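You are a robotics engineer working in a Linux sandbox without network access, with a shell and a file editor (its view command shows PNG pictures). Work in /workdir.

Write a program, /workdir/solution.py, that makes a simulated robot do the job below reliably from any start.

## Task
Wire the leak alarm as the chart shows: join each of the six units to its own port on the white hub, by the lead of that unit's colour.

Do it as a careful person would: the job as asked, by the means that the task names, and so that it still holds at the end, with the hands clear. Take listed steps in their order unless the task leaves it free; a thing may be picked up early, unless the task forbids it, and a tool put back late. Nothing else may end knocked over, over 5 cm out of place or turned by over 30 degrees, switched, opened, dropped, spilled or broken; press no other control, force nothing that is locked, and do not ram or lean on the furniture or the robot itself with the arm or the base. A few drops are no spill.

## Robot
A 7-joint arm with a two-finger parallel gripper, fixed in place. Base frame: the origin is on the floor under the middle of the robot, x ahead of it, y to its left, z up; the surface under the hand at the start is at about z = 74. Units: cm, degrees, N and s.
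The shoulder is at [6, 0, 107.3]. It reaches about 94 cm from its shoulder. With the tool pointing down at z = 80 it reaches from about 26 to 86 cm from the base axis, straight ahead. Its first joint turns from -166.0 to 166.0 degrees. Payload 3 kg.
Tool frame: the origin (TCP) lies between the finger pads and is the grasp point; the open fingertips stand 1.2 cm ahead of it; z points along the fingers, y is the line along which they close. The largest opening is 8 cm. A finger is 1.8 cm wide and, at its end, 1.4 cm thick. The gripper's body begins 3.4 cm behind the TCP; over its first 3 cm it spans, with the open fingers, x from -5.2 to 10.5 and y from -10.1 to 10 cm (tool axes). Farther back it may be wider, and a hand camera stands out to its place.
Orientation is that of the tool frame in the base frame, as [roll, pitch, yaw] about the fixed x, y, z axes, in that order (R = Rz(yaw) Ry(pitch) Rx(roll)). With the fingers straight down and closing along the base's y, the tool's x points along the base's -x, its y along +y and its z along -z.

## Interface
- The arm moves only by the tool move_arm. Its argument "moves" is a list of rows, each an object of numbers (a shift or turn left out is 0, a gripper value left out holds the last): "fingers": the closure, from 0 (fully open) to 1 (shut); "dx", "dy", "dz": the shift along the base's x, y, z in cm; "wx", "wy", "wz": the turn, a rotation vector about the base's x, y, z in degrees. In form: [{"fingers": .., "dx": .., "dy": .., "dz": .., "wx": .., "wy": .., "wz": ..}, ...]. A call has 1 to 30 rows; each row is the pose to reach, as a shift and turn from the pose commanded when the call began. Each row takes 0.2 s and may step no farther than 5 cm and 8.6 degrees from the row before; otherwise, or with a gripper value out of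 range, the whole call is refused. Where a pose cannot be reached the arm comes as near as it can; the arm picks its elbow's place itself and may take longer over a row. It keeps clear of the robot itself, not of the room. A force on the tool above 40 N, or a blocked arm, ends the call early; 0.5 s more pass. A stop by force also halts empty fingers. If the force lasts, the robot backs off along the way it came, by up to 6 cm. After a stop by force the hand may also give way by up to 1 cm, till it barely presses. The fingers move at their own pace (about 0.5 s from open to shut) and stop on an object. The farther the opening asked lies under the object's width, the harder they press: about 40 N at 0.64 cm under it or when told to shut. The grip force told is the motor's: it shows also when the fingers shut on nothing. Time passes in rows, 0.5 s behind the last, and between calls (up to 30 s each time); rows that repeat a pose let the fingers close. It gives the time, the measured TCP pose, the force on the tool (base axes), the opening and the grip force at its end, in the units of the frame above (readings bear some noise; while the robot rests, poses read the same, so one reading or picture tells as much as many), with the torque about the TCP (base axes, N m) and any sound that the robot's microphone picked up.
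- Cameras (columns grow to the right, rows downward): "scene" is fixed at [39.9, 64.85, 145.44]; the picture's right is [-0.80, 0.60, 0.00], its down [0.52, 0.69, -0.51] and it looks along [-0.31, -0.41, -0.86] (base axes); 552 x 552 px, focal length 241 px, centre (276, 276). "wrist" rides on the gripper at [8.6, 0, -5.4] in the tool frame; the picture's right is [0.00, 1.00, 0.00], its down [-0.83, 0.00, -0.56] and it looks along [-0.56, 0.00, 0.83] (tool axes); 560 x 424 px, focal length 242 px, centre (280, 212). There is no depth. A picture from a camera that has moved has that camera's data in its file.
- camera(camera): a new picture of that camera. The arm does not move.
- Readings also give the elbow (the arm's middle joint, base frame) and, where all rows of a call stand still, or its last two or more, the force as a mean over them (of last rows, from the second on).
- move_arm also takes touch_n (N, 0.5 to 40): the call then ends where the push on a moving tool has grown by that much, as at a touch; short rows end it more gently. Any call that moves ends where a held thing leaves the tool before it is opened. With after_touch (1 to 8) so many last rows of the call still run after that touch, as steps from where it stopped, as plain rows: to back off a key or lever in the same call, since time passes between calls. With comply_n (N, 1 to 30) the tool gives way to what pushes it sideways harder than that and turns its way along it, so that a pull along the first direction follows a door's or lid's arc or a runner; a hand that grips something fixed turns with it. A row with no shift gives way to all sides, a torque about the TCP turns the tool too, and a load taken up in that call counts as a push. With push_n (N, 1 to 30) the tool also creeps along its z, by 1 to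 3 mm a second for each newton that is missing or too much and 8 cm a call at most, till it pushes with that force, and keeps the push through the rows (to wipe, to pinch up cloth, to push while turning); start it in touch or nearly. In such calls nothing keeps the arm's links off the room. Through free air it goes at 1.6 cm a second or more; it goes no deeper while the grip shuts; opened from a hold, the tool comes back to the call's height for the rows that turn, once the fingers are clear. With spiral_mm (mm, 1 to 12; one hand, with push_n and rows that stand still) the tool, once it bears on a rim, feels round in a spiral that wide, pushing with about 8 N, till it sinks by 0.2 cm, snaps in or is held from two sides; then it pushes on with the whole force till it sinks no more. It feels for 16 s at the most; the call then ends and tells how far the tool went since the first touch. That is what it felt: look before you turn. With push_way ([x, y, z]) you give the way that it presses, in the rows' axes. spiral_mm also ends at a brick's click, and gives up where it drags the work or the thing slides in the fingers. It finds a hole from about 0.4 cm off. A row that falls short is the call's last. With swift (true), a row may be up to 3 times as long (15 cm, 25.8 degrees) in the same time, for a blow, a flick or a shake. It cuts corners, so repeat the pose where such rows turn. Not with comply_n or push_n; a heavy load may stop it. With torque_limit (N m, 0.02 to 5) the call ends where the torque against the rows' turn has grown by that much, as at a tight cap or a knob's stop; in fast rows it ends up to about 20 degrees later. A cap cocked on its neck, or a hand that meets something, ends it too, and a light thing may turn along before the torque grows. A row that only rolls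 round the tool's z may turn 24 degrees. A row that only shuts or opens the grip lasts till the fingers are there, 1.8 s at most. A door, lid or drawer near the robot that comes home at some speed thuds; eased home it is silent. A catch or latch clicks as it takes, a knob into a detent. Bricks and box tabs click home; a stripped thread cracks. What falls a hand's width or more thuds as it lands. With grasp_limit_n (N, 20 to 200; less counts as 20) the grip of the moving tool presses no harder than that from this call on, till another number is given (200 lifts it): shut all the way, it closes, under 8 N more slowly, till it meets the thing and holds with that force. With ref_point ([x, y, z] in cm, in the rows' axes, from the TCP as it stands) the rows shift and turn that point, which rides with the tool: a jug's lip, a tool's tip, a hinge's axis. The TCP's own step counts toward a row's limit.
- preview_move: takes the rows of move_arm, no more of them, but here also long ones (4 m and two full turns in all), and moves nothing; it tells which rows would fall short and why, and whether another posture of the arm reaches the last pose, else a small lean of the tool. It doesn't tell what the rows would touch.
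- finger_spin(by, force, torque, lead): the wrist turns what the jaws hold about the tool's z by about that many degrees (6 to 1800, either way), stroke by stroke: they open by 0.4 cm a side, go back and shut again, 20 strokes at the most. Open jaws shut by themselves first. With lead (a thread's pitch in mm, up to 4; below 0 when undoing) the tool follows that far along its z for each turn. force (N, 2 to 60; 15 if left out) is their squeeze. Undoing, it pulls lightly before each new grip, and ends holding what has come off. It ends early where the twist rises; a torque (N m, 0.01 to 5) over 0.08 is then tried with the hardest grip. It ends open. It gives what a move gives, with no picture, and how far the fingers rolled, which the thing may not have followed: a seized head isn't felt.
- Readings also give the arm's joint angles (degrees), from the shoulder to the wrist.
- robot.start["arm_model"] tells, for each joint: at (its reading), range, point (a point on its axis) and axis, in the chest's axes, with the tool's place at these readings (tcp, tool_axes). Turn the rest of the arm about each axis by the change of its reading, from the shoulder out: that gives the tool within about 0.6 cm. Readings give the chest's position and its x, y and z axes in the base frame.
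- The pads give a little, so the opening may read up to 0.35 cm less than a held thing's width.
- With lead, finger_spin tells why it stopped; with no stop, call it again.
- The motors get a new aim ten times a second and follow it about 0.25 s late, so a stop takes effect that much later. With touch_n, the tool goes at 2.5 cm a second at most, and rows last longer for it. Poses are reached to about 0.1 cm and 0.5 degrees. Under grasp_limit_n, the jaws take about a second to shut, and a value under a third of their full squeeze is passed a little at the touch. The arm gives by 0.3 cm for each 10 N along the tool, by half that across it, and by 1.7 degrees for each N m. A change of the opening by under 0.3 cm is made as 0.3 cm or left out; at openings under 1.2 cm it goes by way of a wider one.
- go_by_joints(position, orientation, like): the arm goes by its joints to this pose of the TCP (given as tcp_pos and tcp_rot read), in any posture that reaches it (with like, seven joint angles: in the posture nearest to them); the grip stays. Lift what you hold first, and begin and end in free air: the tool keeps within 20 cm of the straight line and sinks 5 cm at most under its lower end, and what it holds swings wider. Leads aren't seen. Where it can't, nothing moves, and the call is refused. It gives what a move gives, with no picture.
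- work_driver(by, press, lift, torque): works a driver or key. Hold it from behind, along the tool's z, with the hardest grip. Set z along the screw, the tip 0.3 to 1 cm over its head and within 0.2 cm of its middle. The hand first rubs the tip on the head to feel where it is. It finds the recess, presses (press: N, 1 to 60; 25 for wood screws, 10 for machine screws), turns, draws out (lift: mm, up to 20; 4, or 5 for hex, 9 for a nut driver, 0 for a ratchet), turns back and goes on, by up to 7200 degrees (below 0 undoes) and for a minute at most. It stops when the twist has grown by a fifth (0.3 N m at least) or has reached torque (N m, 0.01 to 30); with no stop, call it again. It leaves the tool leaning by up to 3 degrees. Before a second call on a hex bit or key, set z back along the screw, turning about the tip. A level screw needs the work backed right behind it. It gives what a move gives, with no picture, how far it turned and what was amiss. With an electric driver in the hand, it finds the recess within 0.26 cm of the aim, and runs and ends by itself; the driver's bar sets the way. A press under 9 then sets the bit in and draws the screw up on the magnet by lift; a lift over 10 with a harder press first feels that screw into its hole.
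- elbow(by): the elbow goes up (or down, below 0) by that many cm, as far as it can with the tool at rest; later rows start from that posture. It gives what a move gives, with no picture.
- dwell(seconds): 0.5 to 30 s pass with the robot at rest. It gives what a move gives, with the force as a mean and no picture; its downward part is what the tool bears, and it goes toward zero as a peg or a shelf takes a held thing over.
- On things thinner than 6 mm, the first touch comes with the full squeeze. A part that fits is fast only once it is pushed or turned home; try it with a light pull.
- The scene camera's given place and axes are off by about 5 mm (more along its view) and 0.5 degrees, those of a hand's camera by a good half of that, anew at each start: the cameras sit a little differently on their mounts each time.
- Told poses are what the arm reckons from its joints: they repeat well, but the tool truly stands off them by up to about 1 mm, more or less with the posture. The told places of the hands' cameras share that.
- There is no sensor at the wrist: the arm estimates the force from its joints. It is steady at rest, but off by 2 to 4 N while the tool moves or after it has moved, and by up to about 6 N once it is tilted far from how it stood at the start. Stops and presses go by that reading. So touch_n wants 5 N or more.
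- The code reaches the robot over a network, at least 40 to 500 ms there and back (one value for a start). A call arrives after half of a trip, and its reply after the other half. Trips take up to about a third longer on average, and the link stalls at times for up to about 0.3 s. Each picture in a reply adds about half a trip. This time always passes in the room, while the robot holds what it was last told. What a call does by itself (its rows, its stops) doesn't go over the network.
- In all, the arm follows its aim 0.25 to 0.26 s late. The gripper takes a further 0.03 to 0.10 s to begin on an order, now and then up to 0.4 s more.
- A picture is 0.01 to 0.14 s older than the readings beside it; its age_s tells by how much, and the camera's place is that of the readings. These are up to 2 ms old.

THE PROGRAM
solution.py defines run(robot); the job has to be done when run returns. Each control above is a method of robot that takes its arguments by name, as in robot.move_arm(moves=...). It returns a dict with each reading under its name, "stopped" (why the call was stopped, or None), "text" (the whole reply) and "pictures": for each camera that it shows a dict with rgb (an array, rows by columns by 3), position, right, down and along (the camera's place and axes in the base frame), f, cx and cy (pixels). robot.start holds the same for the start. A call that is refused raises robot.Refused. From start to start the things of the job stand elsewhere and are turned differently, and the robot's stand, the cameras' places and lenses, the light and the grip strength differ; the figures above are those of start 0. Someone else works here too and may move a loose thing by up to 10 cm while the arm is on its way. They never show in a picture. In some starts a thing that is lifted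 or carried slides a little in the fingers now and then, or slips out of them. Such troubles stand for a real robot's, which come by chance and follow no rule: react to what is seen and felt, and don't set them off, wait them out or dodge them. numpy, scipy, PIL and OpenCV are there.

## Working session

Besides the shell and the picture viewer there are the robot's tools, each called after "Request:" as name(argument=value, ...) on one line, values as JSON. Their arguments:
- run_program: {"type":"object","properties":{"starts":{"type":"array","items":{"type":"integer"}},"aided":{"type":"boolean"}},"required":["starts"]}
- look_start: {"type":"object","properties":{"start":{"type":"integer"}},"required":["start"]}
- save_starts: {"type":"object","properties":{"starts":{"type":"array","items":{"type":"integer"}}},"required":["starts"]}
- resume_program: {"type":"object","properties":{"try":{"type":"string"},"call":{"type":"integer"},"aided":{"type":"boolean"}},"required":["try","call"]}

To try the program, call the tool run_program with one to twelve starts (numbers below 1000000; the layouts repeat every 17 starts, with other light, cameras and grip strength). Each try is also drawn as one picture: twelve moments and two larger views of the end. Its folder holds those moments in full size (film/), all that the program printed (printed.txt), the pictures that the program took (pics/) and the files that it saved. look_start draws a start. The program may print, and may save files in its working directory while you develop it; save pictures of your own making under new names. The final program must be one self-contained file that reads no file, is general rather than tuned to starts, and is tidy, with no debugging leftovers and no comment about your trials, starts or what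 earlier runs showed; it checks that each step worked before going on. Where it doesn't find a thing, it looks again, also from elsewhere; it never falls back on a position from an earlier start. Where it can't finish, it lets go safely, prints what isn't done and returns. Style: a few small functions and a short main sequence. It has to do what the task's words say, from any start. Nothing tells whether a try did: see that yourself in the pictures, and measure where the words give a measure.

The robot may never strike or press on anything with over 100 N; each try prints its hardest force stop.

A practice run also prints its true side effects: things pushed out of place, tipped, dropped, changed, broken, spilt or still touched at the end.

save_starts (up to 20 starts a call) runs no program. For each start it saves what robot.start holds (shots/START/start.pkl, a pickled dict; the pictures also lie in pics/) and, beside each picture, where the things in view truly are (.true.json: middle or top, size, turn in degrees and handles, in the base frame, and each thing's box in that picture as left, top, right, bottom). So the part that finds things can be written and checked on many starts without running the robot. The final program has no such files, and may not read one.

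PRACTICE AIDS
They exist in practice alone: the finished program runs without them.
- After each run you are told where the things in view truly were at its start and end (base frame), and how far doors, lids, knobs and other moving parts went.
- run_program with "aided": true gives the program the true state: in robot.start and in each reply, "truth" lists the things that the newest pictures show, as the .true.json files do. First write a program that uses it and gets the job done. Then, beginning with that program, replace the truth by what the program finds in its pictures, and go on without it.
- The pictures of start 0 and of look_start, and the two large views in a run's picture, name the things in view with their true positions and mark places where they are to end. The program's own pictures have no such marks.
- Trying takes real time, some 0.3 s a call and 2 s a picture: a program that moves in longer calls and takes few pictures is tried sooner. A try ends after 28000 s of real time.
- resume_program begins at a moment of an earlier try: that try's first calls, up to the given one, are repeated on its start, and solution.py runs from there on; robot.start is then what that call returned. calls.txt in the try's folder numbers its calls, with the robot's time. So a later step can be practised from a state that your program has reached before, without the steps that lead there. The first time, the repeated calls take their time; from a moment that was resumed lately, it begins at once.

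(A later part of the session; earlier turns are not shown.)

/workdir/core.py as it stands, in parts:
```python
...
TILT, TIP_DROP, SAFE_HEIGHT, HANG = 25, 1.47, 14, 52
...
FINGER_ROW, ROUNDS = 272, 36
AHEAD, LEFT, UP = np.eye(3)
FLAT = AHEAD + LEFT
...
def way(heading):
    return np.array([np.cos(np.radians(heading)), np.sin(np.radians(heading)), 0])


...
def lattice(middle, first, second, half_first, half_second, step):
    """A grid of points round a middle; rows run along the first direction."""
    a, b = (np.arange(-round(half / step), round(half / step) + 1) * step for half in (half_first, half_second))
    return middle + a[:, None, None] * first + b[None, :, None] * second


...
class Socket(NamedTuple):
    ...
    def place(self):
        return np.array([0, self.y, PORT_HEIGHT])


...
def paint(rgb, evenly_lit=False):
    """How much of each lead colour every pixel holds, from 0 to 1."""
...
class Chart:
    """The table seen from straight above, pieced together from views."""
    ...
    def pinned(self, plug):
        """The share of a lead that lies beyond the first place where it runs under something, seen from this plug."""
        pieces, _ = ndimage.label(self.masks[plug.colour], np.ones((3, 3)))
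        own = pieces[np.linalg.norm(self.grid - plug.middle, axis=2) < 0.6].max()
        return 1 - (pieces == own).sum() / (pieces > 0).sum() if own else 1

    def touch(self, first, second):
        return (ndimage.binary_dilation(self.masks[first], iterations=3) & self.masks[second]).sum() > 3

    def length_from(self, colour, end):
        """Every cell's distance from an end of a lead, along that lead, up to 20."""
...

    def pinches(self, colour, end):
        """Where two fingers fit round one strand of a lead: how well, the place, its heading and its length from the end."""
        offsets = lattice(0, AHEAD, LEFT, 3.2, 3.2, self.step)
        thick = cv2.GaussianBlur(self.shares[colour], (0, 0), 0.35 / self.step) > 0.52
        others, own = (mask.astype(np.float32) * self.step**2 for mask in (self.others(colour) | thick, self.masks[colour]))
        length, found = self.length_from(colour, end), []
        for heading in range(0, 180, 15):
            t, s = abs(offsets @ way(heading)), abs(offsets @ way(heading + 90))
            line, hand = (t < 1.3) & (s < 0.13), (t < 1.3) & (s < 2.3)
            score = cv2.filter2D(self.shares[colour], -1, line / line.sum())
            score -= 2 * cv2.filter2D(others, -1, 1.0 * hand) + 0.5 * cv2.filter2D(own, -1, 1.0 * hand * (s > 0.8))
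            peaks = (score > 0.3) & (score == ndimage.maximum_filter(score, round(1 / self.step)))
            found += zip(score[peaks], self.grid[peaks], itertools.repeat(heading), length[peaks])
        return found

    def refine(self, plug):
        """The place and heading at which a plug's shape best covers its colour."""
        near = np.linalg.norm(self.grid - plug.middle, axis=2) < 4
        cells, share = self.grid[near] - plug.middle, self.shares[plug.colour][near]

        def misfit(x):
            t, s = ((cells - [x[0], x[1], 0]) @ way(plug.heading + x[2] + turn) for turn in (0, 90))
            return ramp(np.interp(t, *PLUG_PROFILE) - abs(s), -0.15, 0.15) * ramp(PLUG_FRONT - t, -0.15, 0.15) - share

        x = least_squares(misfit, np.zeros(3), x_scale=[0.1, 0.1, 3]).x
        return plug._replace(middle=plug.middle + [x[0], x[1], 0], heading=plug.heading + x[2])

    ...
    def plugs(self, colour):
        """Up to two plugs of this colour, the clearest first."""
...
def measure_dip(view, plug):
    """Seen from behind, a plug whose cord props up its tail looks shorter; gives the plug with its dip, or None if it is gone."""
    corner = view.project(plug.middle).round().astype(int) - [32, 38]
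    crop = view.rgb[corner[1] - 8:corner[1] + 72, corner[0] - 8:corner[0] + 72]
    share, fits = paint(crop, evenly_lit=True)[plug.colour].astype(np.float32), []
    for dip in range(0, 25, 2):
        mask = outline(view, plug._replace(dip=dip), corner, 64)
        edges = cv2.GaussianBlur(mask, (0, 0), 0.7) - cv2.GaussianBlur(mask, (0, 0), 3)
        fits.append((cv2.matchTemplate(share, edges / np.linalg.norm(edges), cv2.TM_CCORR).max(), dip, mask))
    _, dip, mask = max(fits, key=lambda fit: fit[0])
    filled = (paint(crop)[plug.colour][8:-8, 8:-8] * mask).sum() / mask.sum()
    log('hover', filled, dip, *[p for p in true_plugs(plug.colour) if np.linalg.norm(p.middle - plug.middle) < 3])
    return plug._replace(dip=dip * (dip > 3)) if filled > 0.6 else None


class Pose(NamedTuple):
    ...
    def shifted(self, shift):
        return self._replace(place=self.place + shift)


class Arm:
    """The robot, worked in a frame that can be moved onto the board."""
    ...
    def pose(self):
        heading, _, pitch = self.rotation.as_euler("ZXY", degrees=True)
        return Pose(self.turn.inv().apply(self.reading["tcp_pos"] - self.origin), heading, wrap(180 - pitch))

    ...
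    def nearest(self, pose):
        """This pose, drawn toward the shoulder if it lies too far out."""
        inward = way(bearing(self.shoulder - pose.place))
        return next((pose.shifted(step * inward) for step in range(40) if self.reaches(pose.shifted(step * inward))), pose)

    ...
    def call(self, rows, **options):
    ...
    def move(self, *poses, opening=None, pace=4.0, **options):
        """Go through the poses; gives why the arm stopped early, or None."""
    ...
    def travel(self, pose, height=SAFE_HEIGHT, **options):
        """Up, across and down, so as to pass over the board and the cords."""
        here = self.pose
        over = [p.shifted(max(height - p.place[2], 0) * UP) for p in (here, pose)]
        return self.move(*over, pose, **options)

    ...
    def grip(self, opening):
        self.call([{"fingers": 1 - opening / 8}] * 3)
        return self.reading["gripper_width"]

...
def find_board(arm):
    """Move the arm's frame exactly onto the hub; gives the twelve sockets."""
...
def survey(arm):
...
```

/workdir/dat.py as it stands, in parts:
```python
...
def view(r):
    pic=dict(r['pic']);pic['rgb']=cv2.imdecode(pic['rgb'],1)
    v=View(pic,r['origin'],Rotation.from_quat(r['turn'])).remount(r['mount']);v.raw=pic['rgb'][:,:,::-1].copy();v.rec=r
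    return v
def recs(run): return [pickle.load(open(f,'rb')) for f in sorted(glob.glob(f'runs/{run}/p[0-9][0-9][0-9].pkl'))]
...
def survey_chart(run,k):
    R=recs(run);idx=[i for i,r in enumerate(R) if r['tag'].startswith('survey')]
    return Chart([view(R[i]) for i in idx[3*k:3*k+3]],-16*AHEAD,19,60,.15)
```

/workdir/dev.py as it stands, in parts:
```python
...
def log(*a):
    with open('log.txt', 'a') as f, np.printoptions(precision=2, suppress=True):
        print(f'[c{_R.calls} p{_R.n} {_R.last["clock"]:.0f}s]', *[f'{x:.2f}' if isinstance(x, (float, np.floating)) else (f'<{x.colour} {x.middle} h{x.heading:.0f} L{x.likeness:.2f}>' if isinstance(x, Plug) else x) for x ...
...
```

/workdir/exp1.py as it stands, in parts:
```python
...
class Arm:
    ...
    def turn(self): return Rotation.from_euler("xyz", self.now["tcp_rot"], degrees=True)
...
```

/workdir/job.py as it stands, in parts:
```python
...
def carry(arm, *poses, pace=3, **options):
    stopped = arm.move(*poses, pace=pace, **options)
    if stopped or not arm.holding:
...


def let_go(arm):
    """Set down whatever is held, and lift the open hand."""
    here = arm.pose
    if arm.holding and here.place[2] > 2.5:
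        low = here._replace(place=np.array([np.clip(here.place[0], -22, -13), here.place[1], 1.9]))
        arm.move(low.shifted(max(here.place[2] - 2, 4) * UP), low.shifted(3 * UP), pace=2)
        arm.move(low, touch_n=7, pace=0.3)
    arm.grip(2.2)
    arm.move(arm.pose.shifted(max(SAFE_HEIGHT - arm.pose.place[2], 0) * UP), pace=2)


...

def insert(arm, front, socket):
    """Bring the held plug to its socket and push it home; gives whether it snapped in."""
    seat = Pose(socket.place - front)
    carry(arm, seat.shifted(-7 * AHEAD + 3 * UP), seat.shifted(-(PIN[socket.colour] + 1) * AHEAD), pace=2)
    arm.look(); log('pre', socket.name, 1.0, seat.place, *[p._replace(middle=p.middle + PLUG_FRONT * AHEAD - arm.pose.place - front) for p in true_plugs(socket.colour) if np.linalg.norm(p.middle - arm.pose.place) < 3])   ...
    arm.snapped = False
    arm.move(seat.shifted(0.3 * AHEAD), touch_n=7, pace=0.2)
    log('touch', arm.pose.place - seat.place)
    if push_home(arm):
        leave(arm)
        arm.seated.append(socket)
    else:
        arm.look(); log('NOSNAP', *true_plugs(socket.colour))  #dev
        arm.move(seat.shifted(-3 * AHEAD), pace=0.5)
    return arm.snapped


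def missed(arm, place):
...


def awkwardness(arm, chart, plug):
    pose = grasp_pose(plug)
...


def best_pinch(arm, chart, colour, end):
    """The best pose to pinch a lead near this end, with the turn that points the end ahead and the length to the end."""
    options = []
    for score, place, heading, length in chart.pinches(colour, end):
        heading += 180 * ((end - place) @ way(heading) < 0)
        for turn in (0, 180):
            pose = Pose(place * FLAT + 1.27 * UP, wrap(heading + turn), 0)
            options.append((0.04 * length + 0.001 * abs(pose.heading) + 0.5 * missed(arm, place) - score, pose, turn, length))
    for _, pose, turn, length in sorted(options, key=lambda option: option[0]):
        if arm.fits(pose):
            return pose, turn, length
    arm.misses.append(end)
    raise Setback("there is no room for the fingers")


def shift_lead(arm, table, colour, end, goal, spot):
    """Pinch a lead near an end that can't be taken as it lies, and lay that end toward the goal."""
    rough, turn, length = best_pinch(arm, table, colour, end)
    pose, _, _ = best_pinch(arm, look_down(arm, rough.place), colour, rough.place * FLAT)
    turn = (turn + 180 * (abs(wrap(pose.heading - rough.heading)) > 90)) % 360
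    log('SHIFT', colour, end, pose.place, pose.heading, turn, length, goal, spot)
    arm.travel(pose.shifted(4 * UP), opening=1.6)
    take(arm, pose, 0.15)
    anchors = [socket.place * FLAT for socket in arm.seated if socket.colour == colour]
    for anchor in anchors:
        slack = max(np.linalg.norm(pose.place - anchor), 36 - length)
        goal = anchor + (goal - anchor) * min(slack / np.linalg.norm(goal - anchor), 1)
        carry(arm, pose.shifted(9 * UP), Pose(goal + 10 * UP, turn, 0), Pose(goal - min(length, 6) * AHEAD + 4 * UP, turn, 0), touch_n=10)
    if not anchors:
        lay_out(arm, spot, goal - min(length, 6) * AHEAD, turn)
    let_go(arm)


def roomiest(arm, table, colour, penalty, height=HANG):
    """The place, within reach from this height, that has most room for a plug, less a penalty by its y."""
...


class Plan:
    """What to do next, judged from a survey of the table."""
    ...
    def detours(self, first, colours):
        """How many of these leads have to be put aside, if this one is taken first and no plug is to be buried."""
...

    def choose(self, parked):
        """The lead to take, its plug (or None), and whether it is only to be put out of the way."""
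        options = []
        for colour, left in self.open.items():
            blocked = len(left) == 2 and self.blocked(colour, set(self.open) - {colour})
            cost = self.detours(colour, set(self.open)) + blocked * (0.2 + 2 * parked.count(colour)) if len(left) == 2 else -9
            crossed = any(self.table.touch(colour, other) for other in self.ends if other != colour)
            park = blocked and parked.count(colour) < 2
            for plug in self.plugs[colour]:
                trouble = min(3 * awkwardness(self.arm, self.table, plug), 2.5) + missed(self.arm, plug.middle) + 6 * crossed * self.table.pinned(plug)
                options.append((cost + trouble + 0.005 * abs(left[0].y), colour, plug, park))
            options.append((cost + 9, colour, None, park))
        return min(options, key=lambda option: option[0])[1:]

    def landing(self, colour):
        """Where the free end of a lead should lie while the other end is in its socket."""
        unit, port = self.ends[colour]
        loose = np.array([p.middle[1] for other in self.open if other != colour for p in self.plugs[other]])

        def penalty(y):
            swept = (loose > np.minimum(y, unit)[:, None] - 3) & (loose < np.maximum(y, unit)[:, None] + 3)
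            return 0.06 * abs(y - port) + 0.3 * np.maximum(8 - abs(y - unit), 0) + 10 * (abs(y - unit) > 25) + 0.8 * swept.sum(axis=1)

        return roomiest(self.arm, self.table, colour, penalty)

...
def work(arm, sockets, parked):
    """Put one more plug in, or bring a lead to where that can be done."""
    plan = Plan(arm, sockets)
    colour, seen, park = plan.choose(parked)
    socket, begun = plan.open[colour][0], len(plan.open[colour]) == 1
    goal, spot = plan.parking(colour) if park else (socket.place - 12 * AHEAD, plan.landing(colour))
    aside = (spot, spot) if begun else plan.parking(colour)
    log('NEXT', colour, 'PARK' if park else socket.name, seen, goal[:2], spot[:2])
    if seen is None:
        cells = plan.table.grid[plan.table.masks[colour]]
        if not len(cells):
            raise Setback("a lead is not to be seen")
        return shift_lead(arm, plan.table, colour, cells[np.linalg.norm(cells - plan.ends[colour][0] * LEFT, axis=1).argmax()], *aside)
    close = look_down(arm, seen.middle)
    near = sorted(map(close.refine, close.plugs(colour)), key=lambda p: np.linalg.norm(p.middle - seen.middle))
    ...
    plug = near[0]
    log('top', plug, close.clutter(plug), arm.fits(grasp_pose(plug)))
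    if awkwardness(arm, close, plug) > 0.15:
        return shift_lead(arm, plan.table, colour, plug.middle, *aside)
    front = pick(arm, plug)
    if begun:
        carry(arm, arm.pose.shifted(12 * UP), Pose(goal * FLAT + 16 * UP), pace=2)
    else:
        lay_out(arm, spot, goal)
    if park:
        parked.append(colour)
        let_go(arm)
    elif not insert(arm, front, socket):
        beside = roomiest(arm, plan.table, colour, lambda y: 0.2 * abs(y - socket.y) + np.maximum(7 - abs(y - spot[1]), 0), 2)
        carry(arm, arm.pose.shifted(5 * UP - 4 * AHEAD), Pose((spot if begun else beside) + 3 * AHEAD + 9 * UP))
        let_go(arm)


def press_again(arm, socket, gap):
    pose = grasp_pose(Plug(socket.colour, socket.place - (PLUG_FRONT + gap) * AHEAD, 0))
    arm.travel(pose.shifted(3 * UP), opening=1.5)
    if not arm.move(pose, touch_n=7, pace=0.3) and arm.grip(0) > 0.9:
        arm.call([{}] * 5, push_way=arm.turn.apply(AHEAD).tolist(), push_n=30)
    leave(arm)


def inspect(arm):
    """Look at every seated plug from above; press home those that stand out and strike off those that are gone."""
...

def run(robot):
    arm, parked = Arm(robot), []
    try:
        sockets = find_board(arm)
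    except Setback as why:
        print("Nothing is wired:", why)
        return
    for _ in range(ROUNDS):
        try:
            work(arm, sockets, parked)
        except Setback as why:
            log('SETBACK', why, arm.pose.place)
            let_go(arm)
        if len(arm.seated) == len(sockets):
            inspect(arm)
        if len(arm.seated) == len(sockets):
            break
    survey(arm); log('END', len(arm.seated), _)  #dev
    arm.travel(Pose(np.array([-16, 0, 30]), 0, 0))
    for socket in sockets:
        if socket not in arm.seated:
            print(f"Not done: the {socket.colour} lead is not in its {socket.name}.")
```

View /workdir/v/a.png

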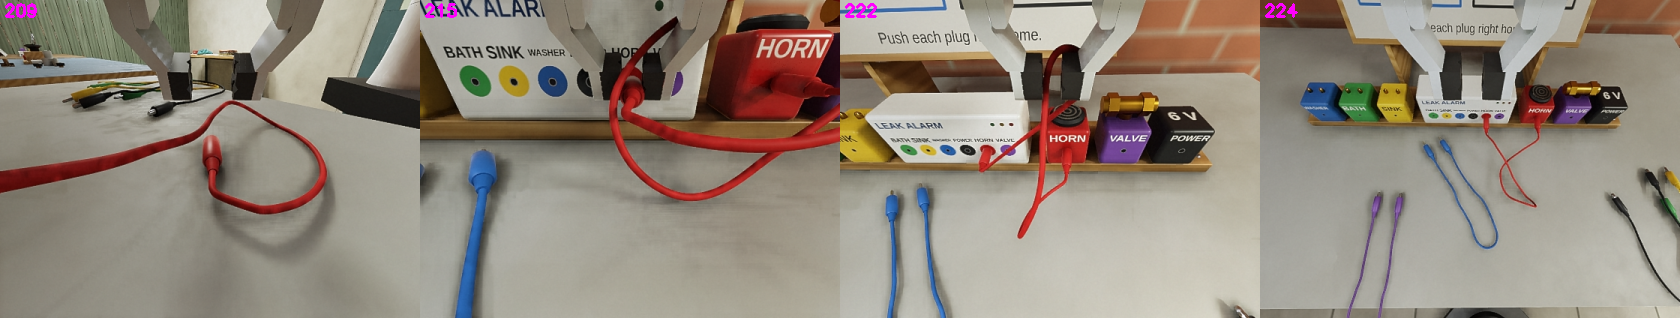

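```bash
cd /workdir && cp core.py core_v4.py && cp job.py job_v4.py && cat > ed.py <<'EOF'
def sub(s,a,b):
    assert s.count(a)==1,(s.count(a),a)
    return s.replace(a,b)
def block(s,a,b,new):
    i=s.index(a);j=s.index(b,i) if b else len(s)
    return s[:i]+new+s[j:]
EOF
python - <<'EOF'
from ed import *
c=open('core.py').read()
c=block(c,'    def pinches(self','    def refine(self','''    def dangling(self):
        """Whether a lead shows far thicker than it would on the table, as it does when it hangs from the hand."""
        return any(ndimage.binary_opening(mask, iterations=round(0.3 / self.step)).sum() * self.step**2 > 22 for mask in self.masks.values())

    def pinches(self, colour, end):
        """Where two fingers fit round a plug or a single strand: how well, the place, its heading and its length from the end."""
        offsets = lattice(0, AHEAD, LEFT, 3.2, 3.2, self.step)
        others, own = (mask.astype(np.float32) * self.step**2 for mask in (self.others(colour), self.masks[colour]))
        share, length, found = self.shares[colour], self.length_from(colour, end), []
        blurred = cv2.GaussianBlur(share, (0, 0), 0.35 / self.step)
        for heading in range(0, 180, 15):
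            t, s = abs(offsets @ way(heading)), abs(offsets @ way(heading + 90))
            line, hand = (t < 1.2) & (s < 0.13), (t < 1.2) & (s < 2.45)
            filled, thickness = (cv2.filter2D(image, -1, line / line.sum()) for image in (share, blurred))
            crowding = 2 * cv2.filter2D(others, -1, 1.0 * hand) + cv2.filter2D(own, -1, 1.0 * hand * (s > 0.85))
            score = np.where(filled > 0.4, filled - np.sqrt(abs(crowding)) - 0.7 * (abs(thickness - 0.6) < 0.14), -9)
            peaks = (filled > 0.4) & (score == ndimage.maximum_filter(score, round(1 / self.step)))
            found += zip(score[peaks], self.grid[peaks], itertools.repeat(heading), length[peaks])
        return found

''')
c=sub(c,'''    share, fits = paint(crop, evenly_lit=True)[plug.colour].astype(np.float32), []
''','''    value = cv2.GaussianBlur(crop.max(axis=2), (0, 0), 0.6)
    darkness = -np.log(np.clip(value, *np.percentile(value, [4, 50])) + 0.01)
    share, fits = np.float32(darkness if plug.colour == "black" else paint(crop, evenly_lit=True)[plug.colour]), []
''')
open('core.py','w').write(c)

j=open('job.py').read()
j=block(j,'def let_go(','def insert(','''def shed(arm, place):
    """Turn the open hand to and fro low over this place, so that a cord slides off the finger it has caught."""
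    log('SHED', place)
    for heading in (0, 100, -80, 0):
        arm.move(Pose(place * FLAT + 7 * UP, heading, 0), opening=8, touch_n=15)


def withdraw(arm):
    """Open the fingers and lift the hand, feeling for a cord that holds it back."""
    arm.move(arm.pose.shifted(2.5 * UP), touch_n=10)
    arm.grip(8)
    for _ in range(3):
        here = arm.pose
        if not arm.move(arm.nearest(here._replace(place=np.array([-16, here.place[1], 26]))), touch_n=10) or not arm.reading["stopped"]:
            return
        shed(arm, here.place[1] * LEFT - 14 * AHEAD)


def let_go(arm):
    """Set down whatever is held. A pinched cord is let go higher, or it would spring up over the fingers."""
    here, cord = arm.pose, arm.reading["gripper_width"] < 0.9
    if arm.holding and here.place[2] > 2.5:
        low = here._replace(place=np.array([np.clip(here.place[0], -20, -13), here.place[1], 5.5 if cord else 1.9]))
        arm.move(low.shifted(max(here.place[2] - 6, 3) * UP), low.shifted(3 * UP), pace=2)
        arm.move(low, touch_n=7, pace=0.3)
    arm.grip(8 if arm.pose.place[2] > 4 and arm.pose.place[0] < -8 else 2.2)
    withdraw(arm)


def lay_out(arm, spot, last):
    """Lift a lead till it hangs clear of the others, lay its far end on the spot and end in the last pose."""
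    here, high = arm.pose, last._replace(tilt=TILT * way(last.heading)[0])
    over = spot + 6 * AHEAD
    path = [-14, here.place[1], HANG], over + HANG * UP, over + 42 * UP, [-22, (2 * spot[1] + last.place[1]) / 3, 28]
    lifted, hanging, *lowered = (arm.nearest(high._replace(place=np.array(place))) for place in path)
    carry(arm, here.shifted(8 * UP), lifted, touch_n=12)
    carry(arm, hanging)
    arm.robot.dwell(seconds=1)
    carry(arm, *lowered, arm.nearest(last), pace=2)


def push(arm, force, **options):
    """Push the held plug ahead, unless it has snapped in."""
    if not arm.snapped:
        arm.call([{}] * 6, push_way=arm.turn.apply(AHEAD).tolist(), push_n=force, **options)
        log('push', force, *options.values(), arm.pose.place, arm.turn.inv().apply(arm.reading['ft_force']), arm.reading['gripper_width'], arm.snapped)


def push_home(arm, seat):
    """Push lightly, then firmly if the pin is in the hole; failing that, feel for the hole and give way to side loads."""
    arm.snapped = False
    arm.move(seat.shifted(0.3 * AHEAD), touch_n=7, pace=0.2)
    log('touch', arm.pose.place - seat.place)
    push(arm, 18)
    if arm.pose.place[0] - seat.place[0] > -1:
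        push(arm, 30)
        push(arm, 30, comply_n=3)
    push(arm, 30, spiral_mm=5)
    push(arm, 30, comply_n=3)
    return arm.snapped


def leave(arm):
    """Ease the push and take the hand off the seated plug."""
    force = -arm.turn.inv().apply(arm.reading["ft_force"])[0]
    arm.move(arm.pose.shifted(-0.015 * max(force, 0) * AHEAD))
    arm.grip(1.5)
    withdraw(arm)


''')
j=sub(j,'''    arm.snapped = False
    arm.move(seat.shifted(0.3 * AHEAD), touch_n=7, pace=0.2)
    log('touch', arm.pose.place - seat.place)
    if push_home(arm):
''','''    if push_home(arm, seat):
''')
j=sub(j,"(0.04 * length + 0.001 * abs(pose.heading) + 0.5 * missed(arm, place) - score,","(0.04 * length + 0.001 * abs(pose.heading) + 0.001 * turn + 0.5 * missed(arm, place) - score,")
j=sub(j,"    arm.travel(pose.shifted(4 * UP), opening=1.6)\n","    arm.travel(pose.shifted(4 * UP), opening=1.9)\n")
j=sub(j,"Pose(goal - min(length, 6) * AHEAD + 4 * UP, turn, 0), touch_n=10)","Pose(goal - min(length, 6) * AHEAD + 8 * UP, turn, 0), touch_n=10)")
j=sub(j,"        lay_out(arm, spot, goal - min(length, 6) * AHEAD, turn)\n","        lay_out(arm, spot, Pose(goal - min(length, 6) * AHEAD + 12 * UP, turn, 0))\n")
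j=sub(j,"        lay_out(arm, spot, goal)\n","        lay_out(arm, spot, Pose(goal * FLAT + 12 * UP))\n")
j=block(j,'    def choose(self','    def landing(self','''    def choose(self, parked):
        """The lead to take, its plug (or None), and whether it is only to be put out of the way."""
        options = []
        for colour, left in self.open.items():
            rest = set(self.open) - {colour}
            crossed = any(self.table.touch(colour, other) for other in self.ends if other != colour)
            in_the_way = any(self.blocked(other, {colour}) for other in rest) or crossed
            blocked = len(left) == 2 and self.blocked(colour, rest)
            park = blocked and in_the_way and parked.count(colour) < 2
            cost = self.detours(colour, set(self.open)) + (0.2 + 2 * parked.count(colour) if park else 8 * blocked) - 20 * (len(left) == 1)
            for plug in self.plugs[colour]:
                trouble = min(3 * awkwardness(self.arm, self.table, plug), 2.5) + missed(self.arm, plug.middle) + 6 * crossed * self.table.pinned(plug)
                options.append((cost + trouble + 0.005 * abs(left[0].y), colour, plug, park))
            options.append((cost + 12, colour, None, park))
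        return min(options, key=lambda option: option[0])[1:]

''')
j=sub(j,'''    plan = Plan(arm, sockets)
''','''    plan = Plan(arm, sockets)
    if plan.table.dangling():
        shed(arm, roomiest(arm, plan.table, None, lambda y: 0.02 * abs(y)))
        return withdraw(arm)
''')
j=sub(j,'''        arm.call([{}] * 5, push_way=arm.turn.apply(AHEAD).tolist(), push_n=30)
    leave(arm)''','''        arm.snapped = False
        push(arm, 30)
    leave(arm)''')
j=block(j,'def run(robot):',None,'''def wire(arm, sockets):
    parked = []
    for _ in range(ROUNDS):
        try:
            work(arm, sockets, parked)
        except Setback as why:
            log('SETBACK', why, arm.pose.place)
            let_go(arm)
        if len(arm.seated) == len(sockets):
            inspect(arm)
        if len(arm.seated) == len(sockets):
            break
    survey(arm); log('END', len(arm.seated), _)  #dev


def run(robot):
    arm = Arm(robot)
    try:
        sockets = find_board(arm)
    except Setback as why:
        print("Nothing is wired:", why)
        return
    wire(arm, sockets)
    arm.travel(Pose(np.array([-16, 0, 30]), 0, 0))
    for socket in sockets:
        if socket not in arm.seated:
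            print(f"Not done: the {socket.colour} lead is not in its {socket.name}.")
''')
open('job.py','w').write(j)
EOF
cat > t7.py <<'EOF'
from dat import *
for run in ('018_start0','016_start0','018_start13','018_start6'):
    R=recs(run);idx=[i for i,r in enumerate(R) if r['tag'].startswith('survey')];o=[]
    for k in range(min(len(idx)//3,18)):
        c=Chart([view(R[i]) for i in idx[3*k:3*k+3]],-16*AHEAD,19,60,.15)
        o.append(int(max(ndimage.binary_opening(m,iterations=2).sum()*.15**2 for m in c.masks.values())))
    print(run,o)
for run,k,col,end in (('013_start0',0,'blue',(-9.85,43.2)),('013_start0',1,'blue',(-13.9,41.4)),('018_start0',3,'red',(-6.5,-.3)),('018_start0',7,'red',(-20.5,18)),('018_start13',5,'red',(-3,.9)),('010_start0',0,'red',(-14,-4.3))):
    c=survey_chart(run,k)
    P=sorted(c.pinches(col,np.r_[end,.5]),key=lambda p:.04*p[3]-p[0])
    print(run,k,[(round(float(p[0]),2),p[1][:2].round(1).tolist(),p[2],int(p[3])) for p in P[:3]])
EOF
python t7.py
```

```text
018_start0 [10, 10, 13, 13, 137, 22, 22, 21, 21, 22, 21, 22, 22, 22, 23, 23, 22, 22]
016_start0 [16, 43, 10]
018_start13 [13, 14, 13, 13, 14, 14, 11, 11, 11, 17, 11, 11, 11, 10, 9, 9, 9, 9]
018_start6 [10, 10, 10, 10, 10, 10, 10, 10, 10, 10, 10, 10, 10, 9, 9, 9, 4, 1]
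013_start0 0 [(0.7, [-14.4, 46.6], 150, 6), (0.69, [-14.6, 46.5], 165, 6), (0.48, [-8.5, 42.8], 165, 1)]
013_start0 1 [(0.68, [-16.0, 46.5], 105, 5), (0.65, [-15.8, 46.6], 120, 5), (0.44, [-12.8, 40.2], 135, 1)]
018_start0 3 [(1.0, [-6.6, -0.4], 120, 0), (1.0, [-6.4, -0.3], 120, 0), (0.91, [-6.2, -0.6], 135, 0)]
018_start0 7 [(0.44, [-21.7, 17.0], 45, 1), (0.17, [-21.4, 17.0], 60, 1), (0.36, [-11.8, 21.6], 30, 10)]
018_start13 5 [(1.0, [-3.8, 1.3], 150, 0), (1.0, [-3.7, 1.3], 150, 0), (1.0, [-3.6, 1.2], 150, 0)]
010_start0 0 [(1.0, [-8.5, -1.8], 165, 20), (1.0, [-8.4, -1.8], 165, 20), (1.0, [-8.2, -2.0], 165, 20)]
```

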